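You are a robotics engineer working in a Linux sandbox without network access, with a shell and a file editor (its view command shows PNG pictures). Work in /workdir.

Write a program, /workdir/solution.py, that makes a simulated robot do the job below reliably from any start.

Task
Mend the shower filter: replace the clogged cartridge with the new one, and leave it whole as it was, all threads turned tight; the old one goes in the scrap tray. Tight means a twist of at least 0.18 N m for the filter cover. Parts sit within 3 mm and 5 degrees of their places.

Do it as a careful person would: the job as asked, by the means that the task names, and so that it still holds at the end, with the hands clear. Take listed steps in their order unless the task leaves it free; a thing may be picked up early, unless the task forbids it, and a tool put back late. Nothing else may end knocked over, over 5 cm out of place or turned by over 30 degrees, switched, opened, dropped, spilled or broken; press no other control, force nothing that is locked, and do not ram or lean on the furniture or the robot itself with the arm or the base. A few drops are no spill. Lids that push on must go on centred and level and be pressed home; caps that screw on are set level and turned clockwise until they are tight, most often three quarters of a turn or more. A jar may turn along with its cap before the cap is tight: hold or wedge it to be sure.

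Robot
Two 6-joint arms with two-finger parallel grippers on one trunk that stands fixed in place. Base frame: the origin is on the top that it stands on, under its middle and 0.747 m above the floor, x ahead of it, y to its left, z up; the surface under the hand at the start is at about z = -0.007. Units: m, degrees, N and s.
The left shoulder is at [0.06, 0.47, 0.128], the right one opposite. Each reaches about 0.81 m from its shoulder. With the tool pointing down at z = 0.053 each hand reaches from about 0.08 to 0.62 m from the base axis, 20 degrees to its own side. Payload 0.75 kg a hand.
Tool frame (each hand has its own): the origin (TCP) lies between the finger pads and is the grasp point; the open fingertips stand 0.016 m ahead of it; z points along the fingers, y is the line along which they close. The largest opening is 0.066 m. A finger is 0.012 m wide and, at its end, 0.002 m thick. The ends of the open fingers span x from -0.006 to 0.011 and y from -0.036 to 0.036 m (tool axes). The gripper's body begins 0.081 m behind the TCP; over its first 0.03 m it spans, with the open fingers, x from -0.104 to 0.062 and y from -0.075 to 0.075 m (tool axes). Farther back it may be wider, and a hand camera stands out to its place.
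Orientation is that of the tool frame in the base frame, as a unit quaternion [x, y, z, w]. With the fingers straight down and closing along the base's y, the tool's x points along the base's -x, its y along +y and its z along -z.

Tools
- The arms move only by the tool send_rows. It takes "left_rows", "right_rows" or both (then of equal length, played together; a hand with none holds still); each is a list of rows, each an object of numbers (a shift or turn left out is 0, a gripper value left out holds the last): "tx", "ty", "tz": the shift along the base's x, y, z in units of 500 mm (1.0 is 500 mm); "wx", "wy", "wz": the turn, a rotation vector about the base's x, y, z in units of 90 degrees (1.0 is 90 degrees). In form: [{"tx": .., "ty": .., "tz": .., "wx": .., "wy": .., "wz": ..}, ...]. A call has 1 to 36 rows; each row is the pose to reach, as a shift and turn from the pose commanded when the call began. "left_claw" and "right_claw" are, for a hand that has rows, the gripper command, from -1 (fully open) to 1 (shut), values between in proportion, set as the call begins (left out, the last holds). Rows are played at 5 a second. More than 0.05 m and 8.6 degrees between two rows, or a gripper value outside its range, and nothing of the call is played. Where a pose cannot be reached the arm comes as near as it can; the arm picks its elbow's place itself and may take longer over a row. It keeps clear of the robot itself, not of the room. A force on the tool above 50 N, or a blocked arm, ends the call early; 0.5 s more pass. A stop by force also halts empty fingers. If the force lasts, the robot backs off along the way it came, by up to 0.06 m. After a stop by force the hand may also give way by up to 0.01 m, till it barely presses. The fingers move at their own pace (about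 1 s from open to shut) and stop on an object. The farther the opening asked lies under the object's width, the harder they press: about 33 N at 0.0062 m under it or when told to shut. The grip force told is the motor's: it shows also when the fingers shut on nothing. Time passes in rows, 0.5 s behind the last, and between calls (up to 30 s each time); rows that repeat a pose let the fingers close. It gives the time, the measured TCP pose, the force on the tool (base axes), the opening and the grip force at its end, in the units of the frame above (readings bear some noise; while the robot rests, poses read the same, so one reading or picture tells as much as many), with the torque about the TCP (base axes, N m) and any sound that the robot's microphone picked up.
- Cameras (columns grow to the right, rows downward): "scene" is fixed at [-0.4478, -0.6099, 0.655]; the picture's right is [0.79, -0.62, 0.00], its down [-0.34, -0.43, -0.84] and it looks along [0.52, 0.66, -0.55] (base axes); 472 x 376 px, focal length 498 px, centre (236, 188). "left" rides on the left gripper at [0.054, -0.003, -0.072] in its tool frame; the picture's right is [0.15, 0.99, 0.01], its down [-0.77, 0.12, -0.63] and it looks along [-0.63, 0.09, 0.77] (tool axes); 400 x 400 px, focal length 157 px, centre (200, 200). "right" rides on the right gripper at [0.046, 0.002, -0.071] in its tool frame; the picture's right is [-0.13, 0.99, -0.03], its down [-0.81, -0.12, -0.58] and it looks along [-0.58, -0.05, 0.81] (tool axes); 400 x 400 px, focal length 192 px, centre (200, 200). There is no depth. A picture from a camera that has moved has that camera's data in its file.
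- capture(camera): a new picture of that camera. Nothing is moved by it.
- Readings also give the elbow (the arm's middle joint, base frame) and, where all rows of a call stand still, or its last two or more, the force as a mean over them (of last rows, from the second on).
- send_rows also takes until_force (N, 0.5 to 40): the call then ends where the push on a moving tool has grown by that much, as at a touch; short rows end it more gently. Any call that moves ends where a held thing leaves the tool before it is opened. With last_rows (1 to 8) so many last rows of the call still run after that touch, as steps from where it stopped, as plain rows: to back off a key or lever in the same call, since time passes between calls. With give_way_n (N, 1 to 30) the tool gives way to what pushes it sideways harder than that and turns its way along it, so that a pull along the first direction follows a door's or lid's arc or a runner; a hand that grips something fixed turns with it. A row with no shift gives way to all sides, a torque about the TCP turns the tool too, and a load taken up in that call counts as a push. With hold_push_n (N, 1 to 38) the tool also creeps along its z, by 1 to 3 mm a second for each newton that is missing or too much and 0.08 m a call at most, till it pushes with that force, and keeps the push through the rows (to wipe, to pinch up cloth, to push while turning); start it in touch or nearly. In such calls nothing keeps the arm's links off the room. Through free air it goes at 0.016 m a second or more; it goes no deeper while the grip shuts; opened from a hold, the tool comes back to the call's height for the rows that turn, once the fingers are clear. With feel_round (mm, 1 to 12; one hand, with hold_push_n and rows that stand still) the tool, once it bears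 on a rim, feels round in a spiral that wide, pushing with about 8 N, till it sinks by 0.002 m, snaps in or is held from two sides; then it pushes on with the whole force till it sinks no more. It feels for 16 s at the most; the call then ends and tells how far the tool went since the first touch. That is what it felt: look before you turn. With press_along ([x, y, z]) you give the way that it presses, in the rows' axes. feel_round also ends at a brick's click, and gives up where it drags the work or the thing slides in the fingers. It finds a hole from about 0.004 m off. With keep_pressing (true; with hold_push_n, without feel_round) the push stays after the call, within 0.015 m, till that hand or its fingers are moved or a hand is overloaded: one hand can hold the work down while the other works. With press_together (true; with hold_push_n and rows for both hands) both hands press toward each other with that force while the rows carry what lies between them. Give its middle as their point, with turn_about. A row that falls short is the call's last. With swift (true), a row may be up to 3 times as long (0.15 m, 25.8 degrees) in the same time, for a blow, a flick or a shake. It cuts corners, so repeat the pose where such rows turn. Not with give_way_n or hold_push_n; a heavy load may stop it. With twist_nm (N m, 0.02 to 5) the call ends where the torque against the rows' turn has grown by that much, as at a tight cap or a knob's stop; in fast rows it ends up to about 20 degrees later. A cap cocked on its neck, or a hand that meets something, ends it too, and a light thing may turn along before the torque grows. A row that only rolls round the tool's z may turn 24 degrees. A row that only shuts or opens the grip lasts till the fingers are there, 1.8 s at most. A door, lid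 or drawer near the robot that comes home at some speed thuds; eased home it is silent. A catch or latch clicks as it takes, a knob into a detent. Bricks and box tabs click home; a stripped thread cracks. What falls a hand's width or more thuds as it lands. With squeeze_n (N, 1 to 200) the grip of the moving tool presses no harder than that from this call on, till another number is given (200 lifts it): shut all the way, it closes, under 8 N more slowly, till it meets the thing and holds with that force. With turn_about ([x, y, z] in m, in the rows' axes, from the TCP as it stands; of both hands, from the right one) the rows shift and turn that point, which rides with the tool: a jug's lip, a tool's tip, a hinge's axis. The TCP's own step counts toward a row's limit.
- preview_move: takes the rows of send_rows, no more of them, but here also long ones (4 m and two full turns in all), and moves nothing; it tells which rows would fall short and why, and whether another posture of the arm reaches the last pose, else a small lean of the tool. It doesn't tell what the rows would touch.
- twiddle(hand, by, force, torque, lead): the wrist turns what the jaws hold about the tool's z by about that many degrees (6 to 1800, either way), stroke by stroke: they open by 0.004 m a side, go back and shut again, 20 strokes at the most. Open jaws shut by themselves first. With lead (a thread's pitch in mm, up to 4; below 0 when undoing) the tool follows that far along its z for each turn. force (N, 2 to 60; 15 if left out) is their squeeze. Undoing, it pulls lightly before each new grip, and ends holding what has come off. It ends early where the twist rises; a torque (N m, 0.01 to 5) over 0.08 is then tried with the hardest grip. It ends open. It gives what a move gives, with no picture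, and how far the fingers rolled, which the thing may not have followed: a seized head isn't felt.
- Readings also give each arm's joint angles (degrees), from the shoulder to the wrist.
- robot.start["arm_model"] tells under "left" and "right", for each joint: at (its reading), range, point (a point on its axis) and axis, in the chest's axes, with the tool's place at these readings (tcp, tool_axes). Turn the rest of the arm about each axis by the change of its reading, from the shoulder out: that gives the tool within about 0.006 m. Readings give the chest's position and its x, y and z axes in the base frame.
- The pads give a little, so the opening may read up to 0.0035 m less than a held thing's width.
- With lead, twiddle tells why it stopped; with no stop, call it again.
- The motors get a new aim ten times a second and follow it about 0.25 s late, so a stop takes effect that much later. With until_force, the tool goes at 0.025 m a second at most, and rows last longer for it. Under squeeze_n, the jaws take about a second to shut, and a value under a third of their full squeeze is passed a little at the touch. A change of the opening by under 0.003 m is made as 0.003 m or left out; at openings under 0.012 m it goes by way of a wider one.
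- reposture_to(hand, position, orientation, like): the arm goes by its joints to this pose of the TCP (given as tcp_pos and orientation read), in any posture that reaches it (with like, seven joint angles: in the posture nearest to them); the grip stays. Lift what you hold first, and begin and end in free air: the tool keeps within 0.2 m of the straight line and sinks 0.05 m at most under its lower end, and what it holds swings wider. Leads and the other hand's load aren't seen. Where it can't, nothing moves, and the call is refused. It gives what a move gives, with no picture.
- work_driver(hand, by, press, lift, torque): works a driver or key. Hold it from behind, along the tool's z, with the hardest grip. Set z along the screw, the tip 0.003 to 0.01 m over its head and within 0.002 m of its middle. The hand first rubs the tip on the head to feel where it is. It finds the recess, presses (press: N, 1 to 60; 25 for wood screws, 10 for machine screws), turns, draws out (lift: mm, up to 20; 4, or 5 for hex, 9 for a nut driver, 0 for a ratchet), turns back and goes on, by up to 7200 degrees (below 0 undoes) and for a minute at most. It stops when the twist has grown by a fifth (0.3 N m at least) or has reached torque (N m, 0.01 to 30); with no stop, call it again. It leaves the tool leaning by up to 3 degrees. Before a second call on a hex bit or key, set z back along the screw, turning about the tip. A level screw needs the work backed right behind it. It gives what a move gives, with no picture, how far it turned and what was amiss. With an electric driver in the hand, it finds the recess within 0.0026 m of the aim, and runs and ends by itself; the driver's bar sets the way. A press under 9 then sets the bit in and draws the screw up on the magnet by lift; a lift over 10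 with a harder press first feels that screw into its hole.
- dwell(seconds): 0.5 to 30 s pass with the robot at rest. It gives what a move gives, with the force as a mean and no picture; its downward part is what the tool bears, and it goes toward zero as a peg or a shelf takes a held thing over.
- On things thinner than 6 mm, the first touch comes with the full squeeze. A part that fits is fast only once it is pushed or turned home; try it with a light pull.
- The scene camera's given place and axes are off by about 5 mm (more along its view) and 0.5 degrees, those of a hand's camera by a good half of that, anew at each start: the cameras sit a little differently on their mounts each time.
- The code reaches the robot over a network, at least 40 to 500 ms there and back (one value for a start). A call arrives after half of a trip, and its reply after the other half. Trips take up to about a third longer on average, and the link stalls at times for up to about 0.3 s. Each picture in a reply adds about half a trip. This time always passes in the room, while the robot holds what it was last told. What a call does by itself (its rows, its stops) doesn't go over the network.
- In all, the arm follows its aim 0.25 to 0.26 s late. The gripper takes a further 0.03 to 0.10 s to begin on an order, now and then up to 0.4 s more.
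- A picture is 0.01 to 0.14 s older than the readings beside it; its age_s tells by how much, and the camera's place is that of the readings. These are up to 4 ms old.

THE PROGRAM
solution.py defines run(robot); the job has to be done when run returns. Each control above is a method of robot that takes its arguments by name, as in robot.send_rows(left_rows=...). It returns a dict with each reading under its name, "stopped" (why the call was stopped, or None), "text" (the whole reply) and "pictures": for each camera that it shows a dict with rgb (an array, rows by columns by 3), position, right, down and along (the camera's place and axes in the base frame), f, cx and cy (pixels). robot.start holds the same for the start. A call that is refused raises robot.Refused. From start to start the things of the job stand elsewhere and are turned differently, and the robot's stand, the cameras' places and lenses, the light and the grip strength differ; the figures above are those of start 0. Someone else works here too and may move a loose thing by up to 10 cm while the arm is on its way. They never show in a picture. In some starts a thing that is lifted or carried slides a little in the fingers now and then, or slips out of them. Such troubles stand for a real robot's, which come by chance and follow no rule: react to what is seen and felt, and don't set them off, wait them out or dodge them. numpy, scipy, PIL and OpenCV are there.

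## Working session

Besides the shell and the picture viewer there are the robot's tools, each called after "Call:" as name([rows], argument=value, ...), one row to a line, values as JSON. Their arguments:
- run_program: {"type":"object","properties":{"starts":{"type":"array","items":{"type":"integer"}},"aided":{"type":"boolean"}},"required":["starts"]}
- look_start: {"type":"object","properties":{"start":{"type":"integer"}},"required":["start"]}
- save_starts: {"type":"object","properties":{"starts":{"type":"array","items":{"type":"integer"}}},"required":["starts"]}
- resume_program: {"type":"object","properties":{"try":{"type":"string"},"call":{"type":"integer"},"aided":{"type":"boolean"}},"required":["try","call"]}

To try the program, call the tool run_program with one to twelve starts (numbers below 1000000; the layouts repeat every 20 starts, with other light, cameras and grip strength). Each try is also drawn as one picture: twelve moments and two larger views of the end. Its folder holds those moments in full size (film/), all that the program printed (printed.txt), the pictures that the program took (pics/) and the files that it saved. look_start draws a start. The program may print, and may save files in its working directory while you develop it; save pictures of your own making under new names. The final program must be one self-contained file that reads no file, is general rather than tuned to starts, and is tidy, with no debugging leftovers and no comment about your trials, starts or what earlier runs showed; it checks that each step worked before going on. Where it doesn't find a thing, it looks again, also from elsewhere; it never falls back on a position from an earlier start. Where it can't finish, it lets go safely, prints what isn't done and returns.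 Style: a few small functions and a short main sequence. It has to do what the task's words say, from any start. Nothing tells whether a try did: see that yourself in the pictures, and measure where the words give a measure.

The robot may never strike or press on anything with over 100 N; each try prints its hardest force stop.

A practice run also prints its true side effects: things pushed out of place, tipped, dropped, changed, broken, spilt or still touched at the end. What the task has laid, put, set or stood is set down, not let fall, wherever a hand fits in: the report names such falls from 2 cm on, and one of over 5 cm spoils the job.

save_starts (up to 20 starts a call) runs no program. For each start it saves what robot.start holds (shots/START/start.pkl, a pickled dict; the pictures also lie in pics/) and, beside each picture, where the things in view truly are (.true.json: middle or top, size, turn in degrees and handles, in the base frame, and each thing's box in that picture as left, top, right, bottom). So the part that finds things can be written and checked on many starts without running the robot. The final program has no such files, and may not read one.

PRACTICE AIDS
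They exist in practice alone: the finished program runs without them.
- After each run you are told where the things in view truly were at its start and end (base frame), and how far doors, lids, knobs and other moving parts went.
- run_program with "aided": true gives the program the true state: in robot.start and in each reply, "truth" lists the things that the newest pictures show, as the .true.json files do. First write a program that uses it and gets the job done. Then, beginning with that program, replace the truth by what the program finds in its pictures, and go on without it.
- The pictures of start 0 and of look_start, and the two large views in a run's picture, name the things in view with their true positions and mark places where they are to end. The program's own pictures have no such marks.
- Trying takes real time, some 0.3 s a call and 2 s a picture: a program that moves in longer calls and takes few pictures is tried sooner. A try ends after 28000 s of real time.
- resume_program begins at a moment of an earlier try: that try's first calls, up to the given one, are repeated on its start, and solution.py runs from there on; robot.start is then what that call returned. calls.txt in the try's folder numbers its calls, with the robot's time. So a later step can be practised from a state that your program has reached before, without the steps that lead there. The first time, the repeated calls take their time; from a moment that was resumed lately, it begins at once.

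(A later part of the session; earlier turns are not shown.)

View /workdir/runs/008_start9/film.png

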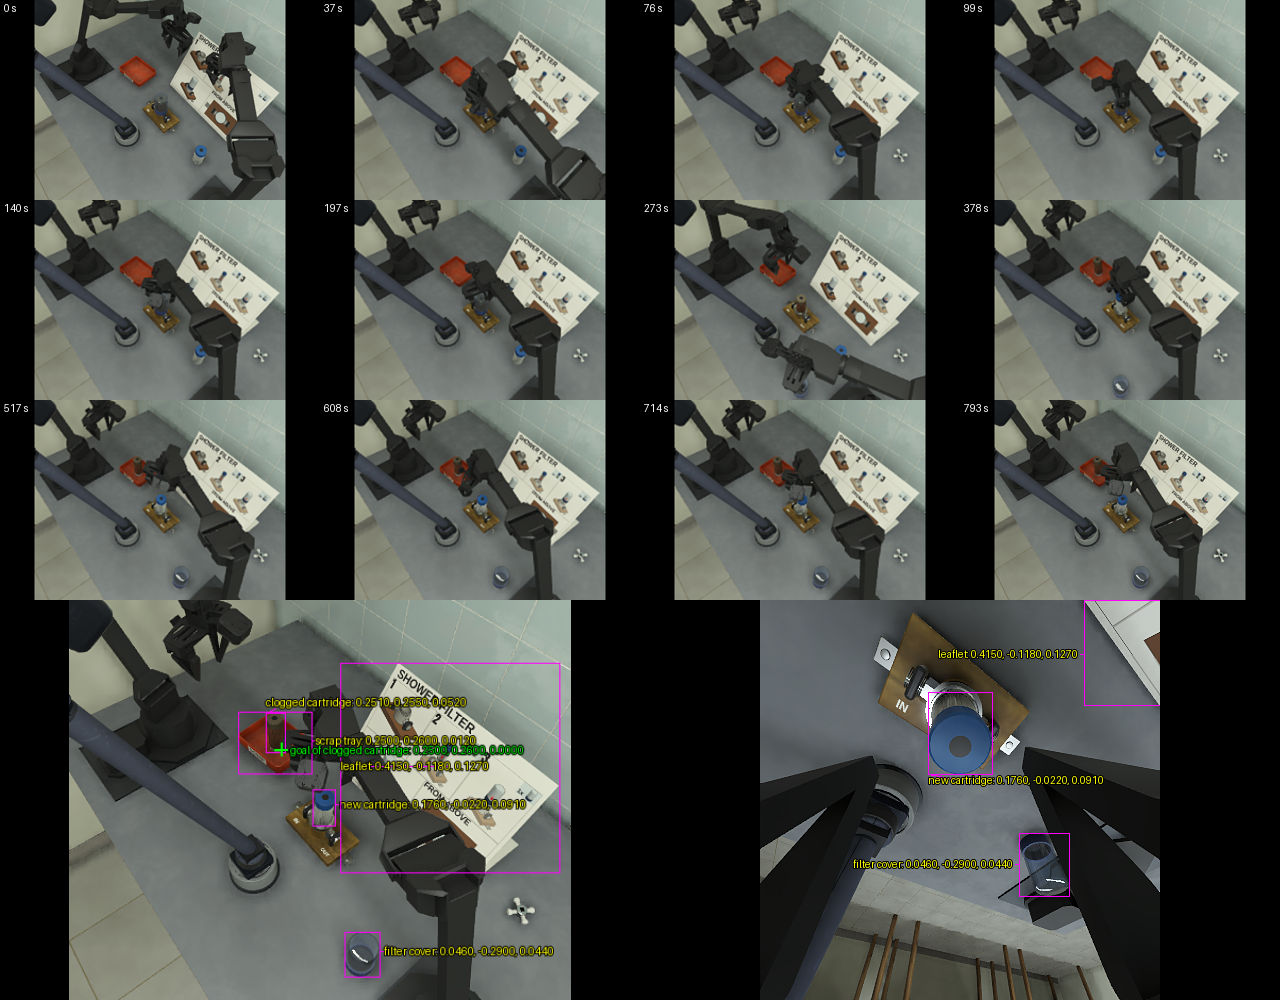

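```bash
cd /workdir && ls -la . dev runs && cat dev/core.py
```

```text
.:
total 56
drwxr-xr-x  8 agent agent  4096 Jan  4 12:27 .
drwxr-xr-x 22 root  root   4096 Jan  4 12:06 ..
drwxr-xr-x  2 agent agent  4096 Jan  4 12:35 dev
drwxr-xr-x  2 agent agent  4096 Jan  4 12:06 pics
drwxr-xr-x 21 agent agent  4096 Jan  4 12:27 runs
drwxr-xr-x 21 agent agent  4096 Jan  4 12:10 shots
-rw-r--r--  1 agent agent 21598 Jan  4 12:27 solution.py
drwxr-xr-x  3 agent agent  4096 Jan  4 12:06 start0
drwxr-xr-x  2 agent agent  4096 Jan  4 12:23 tmp

dev:
total 76
drwxr-xr-x 2 agent agent  4096 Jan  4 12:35 .
drwxr-xr-x 8 agent agent  4096 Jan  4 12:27 ..
-rw-r--r-- 1 agent agent  6139 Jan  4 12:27 aid1.py
-rw-r--r-- 1 agent agent  3104 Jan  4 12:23 ba.py
-rw-r--r-- 1 agent agent  4515 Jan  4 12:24 cal_t.py
-rw-r--r-- 1 agent agent 12942 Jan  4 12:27 core.py
-rw-r--r-- 1 agent agent  1758 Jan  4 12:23 fitm.py
-rw-r--r-- 1 agent agent  2517 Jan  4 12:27 hook.py
-rw-r--r-- 1 agent agent  1721 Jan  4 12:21 kin.py
-rw-r--r-- 1 agent agent  3595 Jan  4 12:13 lib0.py
-rw-r--r-- 1 agent agent  2145 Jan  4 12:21 sfm.py
-rw-r--r-- 1 agent agent   646 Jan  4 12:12 sheet.py
-rw-r--r-- 1 agent agent   763 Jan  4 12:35 tr.py
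-rw-r--r-- 1 agent agent  1104 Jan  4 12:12 viz.py

runs:
total 84
drwxr-xr-x 21 agent agent 4096 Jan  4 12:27 .
drwxr-xr-x  8 agent agent 4096 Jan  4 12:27 ..
drwxr-xr-x  3 agent agent 4096 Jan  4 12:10 002_start1
drwxr-xr-x  4 agent agent 4096 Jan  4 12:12 003_start0
drwxr-xr-x  4 agent agent 4096 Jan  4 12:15 004_start0
drwxr-xr-x  4 agent agent 4096 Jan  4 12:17 005_start0
drwxr-xr-x  4 agent agent 4096 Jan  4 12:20 006_start0
drwxr-xr-x  4 agent agent 4096 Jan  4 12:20 006_start1
drwxr-xr-x  4 agent agent 4096 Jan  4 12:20 006_start11
drwxr-xr-x  4 agent agent 4096 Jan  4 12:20 006_start12
drwxr-xr-x  4 agent agent 4096 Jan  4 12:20 006_start2
drwxr-xr-x  4 agent agent 4096 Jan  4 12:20 006_start3
drwxr-xr-x  4 agent agent 4096 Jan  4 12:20 006_start4
drwxr-xr-x  4 agent agent 4096 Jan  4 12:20 006_start5
drwxr-xr-x  4 agent agent 4096 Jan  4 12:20 006_start6
drwxr-xr-x  4 agent agent 4096 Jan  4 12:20 006_start7
drwxr-xr-x  4 agent agent 4096 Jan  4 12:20 006_start8
drwxr-xr-x  4 agent agent 4096 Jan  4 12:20 006_start9
drwxr-xr-x  4 agent agent 4096 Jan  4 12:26 007_start0
drwxr-xr-x  4 agent agent 4096 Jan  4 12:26 007_start1
drwxr-xr-x  4 agent agent 4096 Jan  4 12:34 008_start9
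"""Replace the shower filter's cartridge: cover off, old one to scrap, new one in, cover tight."""
import itertools

import cv2
import numpy as np
from scipy import ndimage
from scipy.optimize import least_squares
from scipy.spatial.transform import Rotation

# The arms. A pose is (x, y, z, tilt about x, tilt about y, wrist roll), in m and rad.
SHOULDERS = {"left": np.array([0.06, 0.47, 0.128]), "right": np.array([0.06, -0.47, 0.128])}
UPPER_ARM, FOREARM, HAND, ELBOW_BEND = 0.30585, 0.3, 0.1997, 0.19595
JOINT_RANGE = np.radians([[-170, -100, 16, -170, 8, -170], [170, 68, 172, 170, 124, 170]])
STICTION = np.radians([0.2, 0.8, 0.6, 0.3, 0.25, 0.15])
# Spread of the unknowns: six joint zeros, then the shift and turn of the hand's camera.
ERROR_SPREAD = np.r_[np.radians([0.5, 0.7, 0.7, 3, 3, 4]), [0.003] * 3, np.radians([0.2] * 3)]
DEG = np.pi / 180
UP = np.array([0.0, 0.0, 1.0])
RED, BLUE = 0, 2


class Failed(Exception):
    """A step did not work."""


def pose_at(xy, z, roll=0.0, tilt=(0.0, 0.0)):
    return np.array([xy[0], xy[1], z, tilt[0], tilt[1], roll])


def turned(rotvec):
    return Rotation.from_rotvec(rotvec).as_matrix()


def turn_between(first, second):
    return Rotation.from_matrix(second @ first.T).as_rotvec()


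def unit(vectors):
    return vectors / np.linalg.norm(vectors, axis=-1, keepdims=True)


class Arm:
    """One arm, moved in true poses: it makes up for its joints' zeros and their friction."""

    def __init__(self, robot, side):
        self.robot, self.side, self.shoulder = robot, side, SHOULDERS[side]
        self.errors = np.zeros(12)
        self.lags = np.array([-STICTION, STICTION])
        self.sense = np.zeros(6, int)
        self.read(robot.start)
        self.command = self.reading
        self.goal = self.pose

    def read(self, reply):
        self.reply = reply
        self.reading = (np.array(reply[self.side + "_tcp_pos"]),
                        Rotation.from_quat(reply[self.side + "_orientation"]).as_matrix())
        self.opening = reply[self.side + "_opening"]
        self.twist = reply[self.side + "_moment"][2]

    def forward(self, q):
        """The tool's position and axes at these joint angles."""
        angles = np.array([q[1] + ELBOW_BEND, q[1] + q[2]])
        out, up = np.sin(angles) @ [UPPER_ARM, FOREARM], np.cos(angles) @ [UPPER_ARM, FOREARM]
        axes = (Rotation.from_euler("ZY", [q[0], angles[1]]) * Rotation.from_euler("ZYZ", q[3:])).as_matrix()
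        return self.shoulder + [out * np.cos(q[0]), out * np.sin(q[0]), up] + HAND * axes[:, 2], axes

    def inverse(self, position, axes):
        """The joint angles for the tool's position and axes."""
        wrist = position - HAND * axes[:, 2] - self.shoulder
        span = np.linalg.norm(wrist)
        bend = np.arccos(np.clip((span**2 - UPPER_ARM**2 - FOREARM**2) / (2 * UPPER_ARM * FOREARM), -1, 1))
        upper = np.arccos(wrist[2] / span) - np.arctan2(FOREARM * np.sin(bend), UPPER_ARM + FOREARM * np.cos(bend))
        waist = np.arctan2(wrist[1], wrist[0])
        hand = Rotation.from_euler("ZY", [waist, upper + bend]).inv() * Rotation.from_matrix(axes)
        return np.r_[waist, upper - ELBOW_BEND, bend + ELBOW_BEND, hand.as_euler("ZYZ")]

    def bearing(self, point):
        return np.arctan2(point[1] - self.shoulder[1], point[0] - self.shoulder[0])

    def distance(self, point):
        return np.hypot(point[0] - self.shoulder[0], point[1] - self.shoulder[1])

    def polar(self, distance, bearing):
        return self.shoulder[:2] + distance * np.array([np.cos(bearing), np.sin(bearing)])

    def outward(self, point, lean):
        """The tilt that points the fingers away from the shoulder by this angle."""
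        return lean * np.array([np.sin(self.bearing(point)), -np.cos(self.bearing(point))])

    def axes_at(self, pose):
        return turned([*pose[3:5], 0]) @ turned(UP * (self.bearing(pose) - pose[5])) @ np.diag([-1, 1, -1])

    def joints_at(self, pose):
        return self.inverse(pose[:3], self.axes_at(pose)) - self.errors[:6]

    def reaches(self, pose):
        q = self.joints_at(pose)
        return bool(np.all((JOINT_RANGE[0] < q) & (q < JOINT_RANGE[1])))

    @property
    def tool(self):
        """The tool's true position and axes."""
        return self.forward(self.inverse(*self.reading) + self.errors[:6])

    @property
    def pose(self):
        position, axes = self.tool
        tilt = Rotation.align_vectors([axes[:, 2]], [-UP])[0].as_rotvec()
        level = self.axes_at(np.r_[position, tilt[:2], 0]).T @ axes
        return np.r_[position, tilt[:2], np.arctan2(level[1, 0], level[0, 0])]

    def send(self, commands, **options):
        """Play these motor poses as rows; tells why the call was stopped, if it was."""
        rows = [np.r_[(position - self.command[0]) / 0.5, turn_between(self.command[1], axes) / (90 * DEG)]
                for position, axes in commands]
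        rows = [dict(zip(("tx", "ty", "tz", "wx", "wy", "wz"), row.tolist())) for row in rows]
        self.read(self.robot.send_rows(**{self.side + "_rows": rows}, **options))
        self.command = self.reading if self.reply["stopped"] else commands[-1]
        return self.reply["stopped"]

    def path_to(self, goal, step, turn):
        """Motor poses along the straight way, each joint leading by its lag."""
        start, last = self.pose, self.inverse(*self.reading)
        count = int(max(np.linalg.norm(goal[:3] - start[:3]) / step, np.linalg.norm(goal[3:] - start[3:]) / turn)) + 1
        path = [self.command]
        for pose in np.linspace(start, goal, count + 1)[1:]:
            q = self.joints_at(pose)
            moving = np.abs(q - last) > 0.1 * DEG
            self.sense, last = np.where(moving, q > last, self.sense), np.where(moving, q, last)
            position, axes = self.forward(q + self.lags[self.sense, range(6)])
            from_position, from_axes = path[-1]
            shift, swing = position - from_position, turn_between(from_axes, axes)
            parts = int(max(np.linalg.norm(shift) / 0.048, np.linalg.norm(swing) / (8.3 * DEG))) + 1
            path += [(from_position + shift * k, turned(swing * k) @ from_axes) for k in np.arange(1, parts + 1) / parts]
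        return path[1:]

    def move(self, goal, step=0.025, turn=7 * DEG, **options):
        """Go straight to a pose; tells why the arm stopped short, if it did."""
        self.goal = np.array(goal, float)
        path = self.path_to(self.goal, step, turn)
        for first in range(0, len(path), 20):
            if self.send(path[first:first + 20], **options):
                return self.reply["stopped"]
        return None

    def settle(self, goal, step=0.025):
        """Go to a pose through free air, learning the joints' lag until the tool is there."""
        for _ in range(5):
            if self.move(goal, step):
                return
            short = self.joints_at(self.goal) - self.inverse(*self.reading)
            self.lags[self.sense, range(6)] += 0.7 * np.clip(short, -DEG, DEG)
            miss = self.pose - self.goal
            if np.linalg.norm(miss[:3] * [1, 1, 0.5]) < 0.0008 and np.linalg.norm(miss[3:5]) < 0.35 * DEG:
                return

    def above(self, z):
        """The present goal at another height."""
        return np.r_[self.goal[:2], z, self.goal[3:]]

    def lower(self, floor, press=0.003):
        """Feel downward; tells the height at which the tool was held up, or None."""
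        while self.goal[2] > floor:
            if self.move(self.above(self.goal[2] - 0.002)) or self.pose[2] - self.goal[2] > press:
                return self.pose[2]
        return None

    def grip(self, force=30):
        self.send([self.command], squeeze_n=force, **{self.side + "_claw": 1})
        return self.opening

    def release(self):
        self.send([self.command], **{self.side + "_claw": -1})

    def look(self):
        return View(self, self.robot.capture(camera=self.side)["pictures"][self.side])


class View:
    """A picture from a hand's camera."""

    def __init__(self, arm, picture):
        position, axes = arm.reading
        self.arm, self.joints = arm, arm.inverse(position, axes)
        self.mount = (axes.T @ (picture["position"] - position),
                      axes.T @ np.column_stack([picture["right"], picture["down"], picture["along"]]))
        self.rgb = np.asarray(picture["rgb"], np.uint8)
        self.focal, self.centre = picture["f"], np.array([picture["cx"], picture["cy"]]) - 0.5

    def camera(self, errors=None):
        """The camera's true position and axes."""
        errors = self.arm.errors if errors is None else errors
        position, axes = self.arm.forward(self.joints + errors[:6])
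        return position + axes @ (self.mount[0] + errors[6:9]), axes @ turned(errors[9:]) @ self.mount[1]

    def pixels(self, points):
        position, axes = self.camera()
        local = (points - position) @ axes
        return self.centre + self.focal * local[..., :2] / np.maximum(local[..., 2:], 1e-3)

    def sample(self, image, points):
        """The image's values where a 2-D array of points shows; NaN outside the picture."""
        return cv2.remap(image.astype(np.float32), self.pixels(points).astype(np.float32), None,
                         cv2.INTER_LINEAR, borderValue=[np.nan] * 4)

    def landmarks(self):
        """Rays (camera axes) and descriptors of the picture's distinct points."""
        grey = cv2.resize(cv2.cvtColor(self.rgb, cv2.COLOR_RGB2GRAY), None, fx=2, fy=2, interpolation=cv2.INTER_CUBIC)
        sift = cv2.SIFT_create(1500, contrastThreshold=0.02, sigma=1.8, enable_precise_upscale=True)
        points, looks = sift.detectAndCompute(grey, None)
        flat = (np.array([point.pt for point in points]) / 2 - 0.25 - self.centre) / self.focal
        return unit(np.c_[flat, np.ones(len(flat))]), unit(np.sqrt(looks))


def matched_rays(first, second):
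    """The rays of the landmarks that two pictures share, without those on the fingers."""
    (rays, looks), (other_rays, other_looks) = first, second
    gaps = np.sqrt(np.maximum(2 - 2 * looks @ other_looks.T, 0))
    best, ranked = gaps.argmin(1), np.partition(gaps, 1, axis=1)
    good = (ranked[:, 0] < 0.75 * ranked[:, 1]) & (gaps.argmin(0)[best] == np.arange(len(best)))
    good &= np.linalg.norm(rays - other_rays[best], axis=1) > 0.01
    return rays[good], other_rays[best[good]]


def calibrate(arm, views):
    """Find the joint zeros and camera mount under which the rays to the same landmarks meet."""
    marks = [view.landmarks() for view in views]
    pairs = [(i, j, *matched_rays(marks[i], marks[j])) for i, j in itertools.combinations(range(len(views)), 2)]

    def misses(errors):
        cameras, found = [view.camera(errors) for view in views], []
        for i, j, rays, other_rays in pairs:
            line, other = cameras[i][0] - cameras[j][0], other_rays @ cameras[j][1].T
            normal, other_normal = np.cross(line, rays @ cameras[i][1].T), np.cross(line, other)
            found.append((normal * other).sum(1) / np.sqrt((normal**2 + other_normal**2).sum(1)))
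        return views[0].focal * np.concatenate(found)

    for tolerance in (4, 2, 1, 0.5, 0.5, 0.4, 0.4):
        weights = 1 / (1 + (misses(arm.errors) / tolerance) ** 2) / max(tolerance, 0.6)
        arm.errors = least_squares(lambda errors: np.r_[weights * misses(errors), errors / ERROR_SPREAD],
                                   arm.errors, x_scale=ERROR_SPREAD, max_nfev=3).x
    return np.mean(np.abs(misses(arm.errors)) < 0.5)


def level_grid(centre, z, half, pitch):
    steps = np.arange(-round(half / pitch), round(half / pitch) + 1) * pitch
    x, y = np.meshgrid(centre[0] + steps, centre[1] + steps, indexing="ij")
    return np.dstack([x, y, np.full_like(x, z)])


def circle_score(patch, radius, floor):
    """How well the patch brightens outward across a circle of this radius (cells) round each cell."""
    slopes = np.nan_to_num(np.gradient(ndimage.gaussian_filter(patch, 1.2)))
    slopes /= np.hypot(*slopes) + floor
    size = int(radius) + 4
    offsets = np.mgrid[-size:size + 1, -size:size + 1]
    reach = np.hypot(*offsets) + 1e-9
    ring = np.exp(-((reach - radius) / 1.2) ** 2)
    return sum(cv2.filter2D(slope, -1, ring * offset / reach / ring.sum(), borderType=cv2.BORDER_CONSTANT)
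               for slope, offset in zip(slopes, offsets))


def find_bore(views, guess, heights, channel, half=0.03):
    """The middle of the dark bore in a cartridge's cap, and how clearly it shows (0 to 1)."""
    best = (None, -1.0)
    for z in heights:
        grid = level_grid(guess, z, half, 0.0005)
        score = np.mean([circle_score(view.sample(np.log(view.rgb[..., channel] + 5.0), grid), 13.2, 0.01)
                         for view in views], axis=0)
        if score.max() > best[1]:
            best = (grid[np.unravel_index(score.argmax(), score.shape)], score.max())
    return best
```

```bash
cd /workdir && cat dev/aid1.py dev/hook.py dev/tr.py dev/viz.py dev/sheet.py
```

```text
def thing(r, *names):
    return [t for t in r["truth"] if t["name"] in names][0]

def tour(arm, stops):
    views = []
    for distance, bearing, z, roll, lean in stops:
        xy = arm.polar(distance, bearing * DEG)
        arm.move(pose_at(xy, z, roll * DEG, arm.outward(xy, lean * DEG)), step=0.035)
        views.append(arm.look())
    return views

def run(robot):
    right, left = Arm(robot, "right"), Arm(robot, "left")
    for arm in (left, right):
        arm.move(pose_at(arm.polar(0.25, arm.bearing(arm.pose)), 0.32, arm.pose[5]))
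    P = np.array(thing(robot.start, "filter cover")["centre"][:2])
    N = np.array(thing(robot.start, "new cartridge")["centre"][:2])
    t = thing(robot.start, "scrap", "scrap tray"); T = np.array(t.get("centre", t.get("top"))[:2])
    lv = tour(left, [(0.22, -35, 0.32, 0, 0), (0.36, -60, 0.32, -40, 0), (0.42, -75, 0.33, 0, 25), (0.36, -85, 0.32, -80, 0), (0.25, -90, 0.22, -45, 0), (0.3, -88, 0.2, 0, 25), (0.2, -70, 0.32, 30, 0)])
    print("left", calibrate(left, lv), left.errors[:6] / DEG, left.errors[6:9] * 1000)
    rv = tour(right, [(0.2, 30, 0.32, 0, 0), (0.19, 60, 0.32, 0, 0), (0.18, 95, 0.32, 0, 0), (0.3, 90, 0.32, 80, 0), (0.38, 70, 0.32, 45, 0), (0.38, 50, 0.33, -40, 0)])
    print("right", calibrate(right, rv), right.errors[:6] / DEG, right.errors[6:9] * 1000)
    d, b = right.distance(P), right.bearing(P) / DEG
    cv = tour(right, [(d, b, 0.22, 0, 15), (d - 0.08, b, 0.2, 0, 0), (d, b, 0.2, 45, 0), (d, b, 0.19, 130, 0), (d, b, 0.19, 90, 0)])
    print("right", calibrate(right, rv + cv), right.errors[:6] / DEG, right.errors[6:9] * 1000)
    H, sc = find_bore(cv, P, np.arange(0.11, 0.165, 0.001), RED)
    print("bore", H * 1000, sc, thing(robot.start, "clogged cartridge"))
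    z = H[2] - 0.016
    right.settle(pose_at(H, H[2] + 0.035, 140 * DEG))
    right.settle(right.above(z), step=0.01)
    for k in range(5):
        w = right.grip(); right.look()
        for i, roll in enumerate((70, 0, -70, -140)):
            right.move(pose_at(H, z + 0.002 + 0.0006 * i, roll * DEG))
        z0 = right.pose[2]
        right.move(right.above(z0 + 0.008), step=0.003)
        if right.pose[2] > z0 + 0.004: break
        right.move(right.above(z0 - 0.001))
        right.release()
        z += 0.0023
        for roll in (-140, -70, 0, 70, 140):
            right.settle(pose_at(H, z, roll * DEG))
    right.settle(right.above(z + 0.03), step=0.01); right.look()
    right.move(right.above(z + 0.11), step=0.01); right.look()
    cands = [right.polar(r, a * DEG) for r in (0.22, 0.26, 0.3) for a in range(60, 120, 5)]
    Q = max(cands, key=lambda q: min(np.linalg.norm(q - P) - 0.04, np.linalg.norm(q - N), np.linalg.norm(q) - 0.05))
    right.move(pose_at(Q, z + 0.11))
    right.settle(right.above(z - 0.04))
    zq = right.lower(z - 0.08)
    right.release()
    right.move(right.above(zq + 0.06), step=0.01); right.look()
    right.move(right.above(0.2)); right.look()
    # the old one
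    lean = next(l for l in np.arange(0, 70, 5) * DEG if left.reaches(pose_at(left.polar(left.distance(H) + 0.02, left.bearing(H)), H[2] + 0.06, 0, left.outward(H, l))))
    tilt = left.outward(H, lean); views = []
    for back, roll in ((0.1, 0), (0.04, -35), (0.03, 0)):
        left.settle(pose_at(left.polar(left.distance(H) - back, left.bearing(H)), H[2] + 0.02 + back, roll * DEG, tilt))
        views.append(left.look())
    G, sc = find_bore(views, H, H[2] + np.arange(-0.02, 0.02, 0.001), RED, 0.04)
    print("left bore", G * 1000, sc, lean / DEG)
    left.settle(pose_at(G, G[2] + 0.03, 0, tilt)); left.look()
    left.settle(left.above(G[2] - 0.02), step=0.01)
    s = left.grip(25) / 0.0396; left.look()
    table = H[2] - 0.14 * s
    print("scale", s, "table", table)
    left.move(left.above(G[2] + 0.06), step=0.006)
    left.move(pose_at(T, 0.18, 0, left.outward(T, lean))); left.look()
    left.settle(left.above(G[2] - 0.02 - 0.04 * s + 0.02))
    left.lower(0.04); left.release()
    left.move(left.above(0.2), step=0.015); left.look()
    left.move(pose_at(left.polar(0.2, -70 * DEG), 0.3)); left.look()
    # the new one
    N = np.array(thing(left.reply, "new cartridge")["centre"][:2]); views = []
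    for h, roll in ((0.2, 0), (0.16, 60), (0.14, 0)):
        right.settle(pose_at(N, h, roll * DEG)); views.append(right.look())
    B, sc = find_bore(views, N, table + 0.1 * s + np.arange(-0.01, 0.01, 0.001), BLUE)
    print("new", B * 1000, sc, table + 0.1 * s)
    right.settle(pose_at(B, B[2] + 0.025))
    right.settle(right.above(B[2] - 0.02), step=0.01)
    right.grip(); right.look()
    right.move(right.above(H[2] + 0.04), step=0.015); right.look()
    right.settle(pose_at(H, H[2] + 0.04, 90 * DEG))
    right.settle(right.above(H[2] - 0.02 + 0.03), step=0.01); right.look()
    print("seat", right.lower(H[2] - 0.04, press=0.008), H[2] - 0.02); right.look()
    right.move(right.above(right.pose[2]))
    right.release()
    right.move(right.above(H[2] + 0.04), step=0.01); right.look()
    # the cover
    right.move(pose_at(Q, H[2] + 0.04)); right.look()
    right.settle(pose_at(Q, zq + 0.055, -90 * DEG)); right.look()
    right.settle(pose_at(Q, zq + 0.055)); right.look()
    right.settle(right.above(zq), step=0.01)
    right.grip(); right.look()
    right.move(right.above(z + 0.11), step=0.015); right.look()
    right.settle(pose_at(H, z + 0.11, -140 * DEG)); right.look()
    right.settle(right.above(z + 0.09), step=0.01)
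    right.settle(right.above(z + 0.02), step=0.01); right.look()
    z1 = right.lower(z - 0.02); right.look()
    print("cover on", z1, z)
    for k in range(4):
        for roll in np.arange(-120, 141, 20):
            if right.move(pose_at(H, z1 - 0.003 - 0.003 * (roll + 140) / 360, roll * DEG), turn=3 * DEG, twist_nm=0.3): break
        if right.reply["stopped"]: break
        z1 = right.pose[2]
        right.move(right.above(z1))
        right.release()
        for roll in (140, 70, 0, -70, -140):
            right.settle(pose_at(H, z1, roll * DEG))
        right.grip(20)
    print(right.reply["text"])
    right.release()
    right.move(pose_at(H, 0.2, right.pose[5]), step=0.01); right.look()


# ---------------- development logging (not part of the final program) ----------------
import pickle as _pickle, sys as _sys, traceback as _tb
np.set_printoptions(linewidth=200, suppress=True, precision=1)
_LOG = []
_SHORT = {"filter cover": "cov", "clogged cartridge": "old", "new cartridge": "new", "scrap tray": "tray"}
_LAST = {}
_N = [0]
_TRACE = open("trace.txt", "w")
_print = print
def print(*a, **k):
    _print("#", *a, file=_TRACE)
    if not k.get("quiet"): _print(*a)
def note(*a):
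    print(*a, quiet=True)
def _truth(r):
    out = ""
    for t in r.get("truth") or []:
        if t["name"] in _SHORT:
            s = "%s(%d,%d,%d y%d t%d)" % (_SHORT[t["name"]], *[round(1000 * c) for c in t["centre"]], t["yaw"], t["tilt"])
            if _LAST.get(t["name"]) != s: out += " " + s
            _LAST[t["name"]] = s
    return out
def _who():
    f, names = _sys._getframe(2), []
    while f is not None and f.f_code.co_name != "run":
        names.append(f.f_code.co_name); f = f.f_back
    return "/".join(n for n in names[::-1] if n[0] not in "_<" and n != "move")[-38:]
_send, _look = Arm.send, Arm.look
def _send2(self, commands, **o):
    s = _send(self, commands, **o); r = self.reply; _N[0] += 1
    k = np.array([1000] * 3 + [1 / DEG] * 3); f = lambda v: ",".join("%.1f" % x for x in v)
    _print("%d %.0fs %s %s at(%s r%.0f) err(%s) F(%s) Mz%.2f op%.1f%s%s%s" % (_N[0], r["clock"], self.side[0], _who(), f((self.pose * k)[:3]), self.pose[5] / DEG, f((self.pose - self.goal) * k), ",".join("%.0f" % x for x in r[self.side + "_force"]),
           self.twist, self.opening * 1000, _truth(r), " STOP " + s if s else "", "".join(" !" + l for l in r["text"].split("\n") if not l.startswith(("left", "right", "chest", "clock", "stopped")))), file=_TRACE)
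    _LOG.append(("send", _N[0], self.side, _who(), r))
    return s
def _look2(self):
    r = self.robot.capture(camera=self.side); _N[0] += 1
    _print("%d %s %s look%s" % (_N[0], self.side[0], _who(), _truth(r)), file=_TRACE)
    _LOG.append(("look", _N[0], self.side, _who(), r["pictures"][self.side], self.reply, self.errors.copy(), dict(_LAST), r.get("truth")))
    return View(self, r["pictures"][self.side])
Arm.send, Arm.look = _send2, _look2
_run = run
def run(robot):
    try:
        note(_truth(robot.start))
        _LOG.append(("start", 0, None, None, robot.start))
        _run(robot)
    except Exception:
        print(_tb.format_exc())
    finally:
        _TRACE.close()
        _pickle.dump(_LOG, open("log.pkl", "wb"))
import sys,re
L=open(sys.argv[1]+'/trace.txt').read().split('\n')
a,b=int(sys.argv[2]),int(sys.argv[3]); full=len(sys.argv)>4
n=0;out=[]
def goal(l):
    m=re.search(r'at\((.*?) r(.*?)\) err\((.*?)\)',l)
    if not m: return None
    p=list(map(float,m[1].split(',')))+[float(m[2])]; e=list(map(float,m[3].split(',')))
    return [x-y for x,y in zip(p,e[:3]+e[5:])]
cnt=1
for i,l in enumerate(L):
    if l[:1].isdigit(): n=int(l.split()[0])
    if not a<=n<=b: continue
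    if not full and 'settle' in l and 'settle' in L[i+1] and goal(l) and goal(L[i+1]) and max(abs(x-y) for x,y in zip(goal(l),goal(L[i+1])))<1.2 and re.search(r'op[\d.]+$',l): cnt+=1; continue
    if l.endswith(' look') and not full: continue
    print(l+(' x%d'%cnt if cnt>1 else '')); cnt=1
import numpy as np, cv2, pickle
def proj(p,X):
    d=np.asarray(X,float)-p['position']
    z=d@p['along']
    return np.stack([p['cx']+p['f']*(d@p['right'])/z,p['cy']+p['f']*(d@p['down'])/z],-1)
def circ(c,r,z,n=60):
    t=np.linspace(0,2*np.pi,n)
    return np.stack([c[0]+r*np.cos(t),c[1]+r*np.sin(t),z+0*t],1)
def big(p,k):
    return cv2.resize(np.ascontiguousarray(p['rgb'][...,::-1]),None,fx=k,fy=k,interpolation=cv2.INTER_CUBIC)
def line(im,uv,k,col):
    cv2.polylines(im,[np.round(uv*k*16).astype(np.int32)],False,col,1,cv2.LINE_AA,4)
def tile(ims,cols):
    h=max(i.shape[0] for i in ims); w=max(i.shape[1] for i in ims)
    S=np.zeros((h*((len(ims)+cols-1)//cols),w*cols,3),np.uint8)
    for k,i in enumerate(ims):
        if i.ndim==2: i=np.dstack([i]*3)
        S[(k//cols)*h:(k//cols)*h+i.shape[0],(k%cols)*w:(k%cols)*w+i.shape[1]]=i
    return S
def pics(run,cam):
    L=pickle.load(open(run+'/log.pkl','rb')); out=[]; last=None
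    for tag,r in L:
        if 'clock' in r: last=r
        if cam in r.get('pictures',{}): out.append((r['pictures'][cam],last,r.get('truth')))
    return out
import sys,glob,os
from PIL import Image, ImageDraw
def sheet(files,out,cols=4,scale=1.0):
    ims=[Image.open(f).convert('RGB') for f in files]
    w=int(max(i.width for i in ims)*scale); h=int(max(i.height for i in ims)*scale)
    S=Image.new('RGB',(w*cols,h*((len(ims)+cols-1)//cols)))
    for k,(f,i) in enumerate(zip(files,ims)):
        i=i.resize((int(i.width*scale),int(i.height*scale)),Image.LANCZOS)
        ImageDraw.Draw(i).text((3,3),os.path.basename(f)[:-4],fill='yellow'); S.paste(i,((k%cols)*w,(k//cols)*h))
    S.save(out)
if __name__=='__main__':
    sheet(sys.argv[3:],'/workdir/tmp/s.png',int(sys.argv[1]),float(sys.argv[2]))
```

```bash
cd /workdir && ls runs/008_start9 runs/008_start9/film; python3 dev/tr.py runs/008_start9 1 130 | cut -c1-200
```

```text
runs/008_start9:
calls.txt
film
film.png
log.pkl
pics
printed.txt
solution.py
trace.txt

runs/008_start9/film:
00_0s.png
01_37s.png
02_76s.png
03_99s.png
04_140s.png
05_197s.png
06_273s.png
07_378s.png
08_517s.png
09_608s.png
10_714s.png
11_793s.png
1 3s l  at(207.6,269.7,324.2 r-53) err(-1.4,0.4,4.2,-0.7,-0.2,-0.3) F(5,-5,4) Mz0.04 op66.0
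2 5s r  at(222.0,-281.7,321.4 r49) err(0.7,-2.7,1.4,-0.1,-0.2,-0.7) F(5,6,4) Mz0.00 op66.0
3 7s l tour at(239.0,346.8,325.7 r0) err(-1.2,3.0,5.7,-0.6,0.3,0.0) F(5,-3,5) Mz-0.02 op66.0
5 9s l tour at(241.3,157.8,322.1 r-40) err(1.3,-0.4,2.1,0.2,0.2,0.1) F(-4,8,-9) Mz-0.02 op66.0
7 13s l tour at(170.1,64.6,330.7 r0) err(1.4,0.3,0.7,0.5,1.1,0.3) F(3,-11,7) Mz0.02 op66.0
9 17s l tour at(90.6,109.6,322.0 r-80) err(-0.8,-1.8,2.0,0.1,-0.3,0.0) F(-1,9,-9) Mz0.03 op66.0
11 19s l tour at(59.8,222.3,226.1 r-45) err(-0.2,2.3,6.1,-0.6,0.4,-0.4) F(1,-6,4) Mz0.02 op66.0
13 22s l tour at(71.9,173.4,204.5 r0) err(1.4,3.2,4.5,0.2,0.6,0.4) F(-1,-8,4) Mz-0.01 op66.0
15 24s l tour at(129.6,282.1,323.7 r30) err(1.2,0.0,3.7,0.3,1.3,-0.0) F(-2,3,-6) Mz-0.03 op66.0
# left 0.5392927308447937 [ 0.   0.3  0.4  0.4 -1.5  1.7] [-5.4  1.7  4.9]
17 28s r tour at(231.2,-370.7,323.5 r0) err(-2.0,-0.7,3.5,0.7,0.5,0.3) F(6,4,4) Mz-0.03 op66.0
19 31s r tour at(155.6,-305.0,321.5 r0) err(0.6,0.5,1.5,0.0,0.7,0.2) F(-2,-5,-5) Mz0.02 op66.0
21 34s r tour at(45.4,-287.9,322.9 r0) err(1.1,2.8,2.9,-0.4,0.6,0.1) F(1,-5,-5) Mz-0.06 op66.0
23 37s r tour at(59.6,-168.6,319.5 r80) err(-0.4,1.4,-0.5,-0.2,-0.5,0.1) F(0,-7,-6) Mz0.06 op66.0
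25 39s r tour at(190.6,-110.6,318.2 r45) err(0.6,2.3,-1.8,-0.4,0.4,0.3) F(-3,-9,-8) Mz-0.04 op66.0
27 43s r tour at(307.1,-177.8,328.9 r-40) err(2.8,1.1,-1.1,-0.6,1.4,-0.1) F(-8,-9,-10) Mz0.01 op66.0
# right 0.6932432432432433 [ 0.  -0.3  0.4 -5.3  0.9 -0.4] [-5.7  0.  -0. ]
29 47s r tour at(172.9,-21.7,211.0 r-0) err(-2.1,-1.7,-9.0,-1.1,1.1,-0.2) F(-0,0,4) Mz0.04 op66.0
31 49s r tour at(153.2,-99.2,196.3 r0) err(-2.0,-1.7,-3.7,-0.5,0.6,0.2) F(2,11,2) Mz-0.06 op66.0
33 52s r tour at(175.5,-21.4,195.0 r45) err(0.5,-1.4,-5.0,-0.3,0.1,0.0) F(-3,-13,-5) Mz-0.04 op66.0
35 55s r tour at(174.7,-22.5,181.7 r130) err(-0.3,-2.5,-8.3,-2.0,-0.6,-0.0) F(0,-2,2) Mz0.01 op66.0
37 58s r tour at(174.9,-19.2,186.6 r90) err(-0.1,0.8,-3.4,-0.3,-0.2,0.3) F(2,8,-2) Mz-0.05 op66.0
# right 0.5715137067938022 [ 0.  -0.4  0.6 -5.3  0.7 -0.3] [-5.7 -0.1  6.5]
# bore [181. -28. 145.] 0.74181336 {'name': 'clogged cartridge', 'centre': [0.175, -0.02, 0.09], 'size': [0.042, 0.042, 0.105], 'yaw': -91.0, 'tilt': 0, 'foot_top_z': [0.037, 0.142]}
41 66s r settle at(181.2,-28.7,179.6 r140) err(0.2,-0.7,-0.4,-0.1,-0.1,0.5) F(3,15,3) Mz0.02 op66.0 x3
46 72s r settle at(183.2,-28.0,127.4 r140) err(2.2,0.0,-1.6,-0.1,-0.4,-0.1) F(-2,-7,-0) Mz0.01 op66.0 x5
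47 73s r grip at(181.9,-28.3,127.5 r139) err(0.9,-0.3,-1.5,-0.3,-0.3,-0.6) F(-3,-12,1) Mz0.04 op56.2
49 76s r  at(182.3,-27.8,128.2 r70) err(1.3,0.2,-2.8,0.2,0.0,0.2) F(5,20,-5) Mz0.07 op56.2 cov(175,-20,99 y-22 t0)
50 79s r  at(181.7,-27.4,128.9 r0) err(0.7,0.6,-2.7,0.8,0.7,0.1) F(1,5,-17) Mz-0.10 op56.2 cov(175,-20,100 y48 t0)
51 82s r  at(181.3,-27.4,129.6 r-70) err(0.3,0.6,-2.6,-0.2,1.3,0.2) F(-2,-8,-8) Mz-0.11 op56.2 cov(175,-20,100 y118 t0)
52 85s r  at(181.0,-27.8,130.0 r-140) err(0.0,0.2,-2.8,-1.0,0.6,0.3) F(3,12,-4) Mz-0.07 op56.2 cov(175,-20,101 y-172 t0)
53 87s r  at(181.0,-27.9,130.1 r-140) err(0.0,0.1,-7.9,-1.0,0.6,-0.0) F(-0,2,-18) Mz-0.12 op56.2
54 88s r  at(181.0,-27.8,130.1 r-140) err(0.0,0.2,1.0,-1.0,0.5,-0.0) F(5,17,2) Mz0.09 op56.2
55 89s r release at(180.1,-27.7,129.2 r-140) err(-0.9,0.3,0.1,-0.9,0.4,-0.1) F(4,15,1) Mz0.06 op66.0 cov(175,-20,101 y-173 t0)
60 94s r settle at(181.4,-27.7,132.1 r-140) err(0.4,0.3,0.8,0.1,-0.1,-0.3) F(2,10,-1) Mz0.02 op66.0 x5
65 101s r settle at(180.8,-28.8,130.0 r-70) err(-0.2,-0.8,-1.3,-0.3,0.1,-0.2) F(5,14,1) Mz0.04 op66.0 x5
69 107s r settle at(181.0,-27.7,131.6 r0) err(-0.0,0.3,0.3,0.2,-0.2,0.0) F(-2,-8,-2) Mz0.00 op66.0 x4
74 114s r settle at(182.2,-30.4,131.9 r70) err(1.2,-2.4,0.6,-0.1,-0.2,-0.2) F(1,4,-4) Mz0.03 op66.0 x5
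77 119s r settle at(181.1,-27.8,131.1 r140) err(0.1,0.2,-0.2,-0.3,0.1,0.1) F(1,9,-2) Mz-0.03 op66.0 x3
78 121s r grip at(181.9,-28.5,130.8 r140) err(0.9,-0.5,-0.5,-0.3,0.1,-0.1) F(2,5,-0) Mz0.01 op56.4 cov(175,-20,101 y-175 t0)
80 124s r  at(182.1,-28.1,131.2 r70) err(1.1,-0.1,-2.1,0.9,-0.1,0.2) F(6,19,-2) Mz0.06 op56.4 cov(175,-20,102 y-105 t0)
81 127s r  at(181.8,-27.3,131.8 r-0) err(0.8,0.7,-2.1,0.7,0.6,-0.0) F(-3,-12,-2) Mz-0.10 op56.4 cov(175,-20,102 y-35 t0)
82 130s r  at(181.0,-27.2,132.5 r-70) err(0.0,0.8,-2.0,-0.2,0.8,-0.1) F(-4,-10,1) Mz-0.18 op56.5 cov(175,-20,103 y36 t0)
83 132s r  at(181.1,-28.2,133.2 r-140) err(0.1,-0.2,-1.9,-0.9,0.2,-0.2) F(1,10,-0) Mz-0.10 op56.5 cov(175,-20,104 y106 t0)
84 134s r  at(180.9,-28.2,133.4 r-140) err(-0.1,-0.2,-7.8,-1.5,0.5,-0.2) F(-4,-14,-29) Mz-0.07 op56.5
85 135s r  at(181.0,-28.1,133.3 r-140) err(-0.0,-0.1,1.1,-0.8,-0.1,-0.3) F(4,17,3) Mz0.05 op56.5
86 136s r release at(180.5,-28.0,133.0 r-140) err(-0.5,-0.0,0.7,-0.9,0.1,-0.2) F(3,10,-0) Mz0.02 op66.0
91 141s r settle at(181.3,-27.0,134.6 r-140) err(0.3,1.0,1.0,-0.7,-0.0,-0.3) F(-3,-12,-4) Mz-0.03 op66.0 x5
95 147s r settle at(181.6,-27.6,133.1 r-71) err(0.6,0.4,-0.5,-0.0,0.0,-0.8) F(3,15,1) Mz-0.01 op66.0 x4
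99 153s r settle at(180.6,-27.4,133.4 r-0) err(-0.4,0.6,-0.2,0.0,-0.0,-0.2) F(-3,-12,-3) Mz-0.03 op66.0 x4
104 160s r settle at(181.9,-28.5,133.8 r70) err(0.9,-0.5,0.2,-0.0,-0.0,-0.0) F(-3,-10,-2) Mz-0.02 op66.0 x5
109 167s r settle at(184.4,-28.6,135.2 r140) err(3.4,-0.6,1.6,0.0,-0.9,-0.2) F(4,13,-0) Mz0.01 op66.0 x5
110 169s r grip at(181.8,-28.8,134.9 r140) err(0.8,-0.8,1.3,-0.1,-1.0,-0.3) F(2,12,1) Mz-0.01 op55.5 cov(175,-20,103 y104 t0)
112 172s r  at(182.2,-27.9,135.4 r70) err(1.2,0.1,-0.2,0.6,-0.1,0.2) F(-3,-6,0) Mz-0.02 op55.5 cov(175,-20,104 y173 t0)
113 175s r  at(181.8,-27.2,135.8 r-0) err(0.8,0.8,-0.4,0.8,0.6,-0.1) F(-2,-6,0) Mz-0.09 op55.5 cov(175,-20,105 y-117 t0)
114 178s r  at(181.4,-27.6,137.3 r-70) err(0.4,0.4,0.5,-0.0,1.5,0.0) F(-1,-4,-2) Mz-0.11 op55.5 cov(175,-20,106 y-47 t1)
115 180s r  at(181.6,-28.2,136.9 r-140) err(0.6,-0.2,-0.5,-0.9,0.5,-0.0) F(4,14,-0) Mz-0.05 op55.5 cov(176,-20,106 y23 t1)
116 182s r  at(180.3,-30.8,140.7 r-140) err(-0.7,-2.8,-4.2,-1.3,0.9,-0.4) F(1,2,-7) Mz-0.03 op55.5 cov(175,-21,106 y25 t2)
117 183s r  at(180.2,-30.9,139.9 r-140) err(-0.8,-2.9,4.0,-0.7,0.7,-0.1) F(3,11,5) Mz0.09 op55.5
118 184s r release at(180.7,-29.7,140.0 r-140) err(-0.3,-1.7,4.1,-0.5,0.4,-0.2) F(2,8,1) Mz0.01 op65.5 cov(175,-20,105 y25 t0)
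123 189s r settle at(181.7,-27.9,135.3 r-140) err(0.7,0.1,-0.6,-0.4,0.1,-0.1) F(4,16,2) Mz-0.01 op65.5 x5
126 194s r settle at(181.5,-27.4,136.1 r-71) err(0.5,0.6,0.2,0.1,0.2,-1.1) F(-4,-10,-0) Mz0.04 op65.5 x3
```

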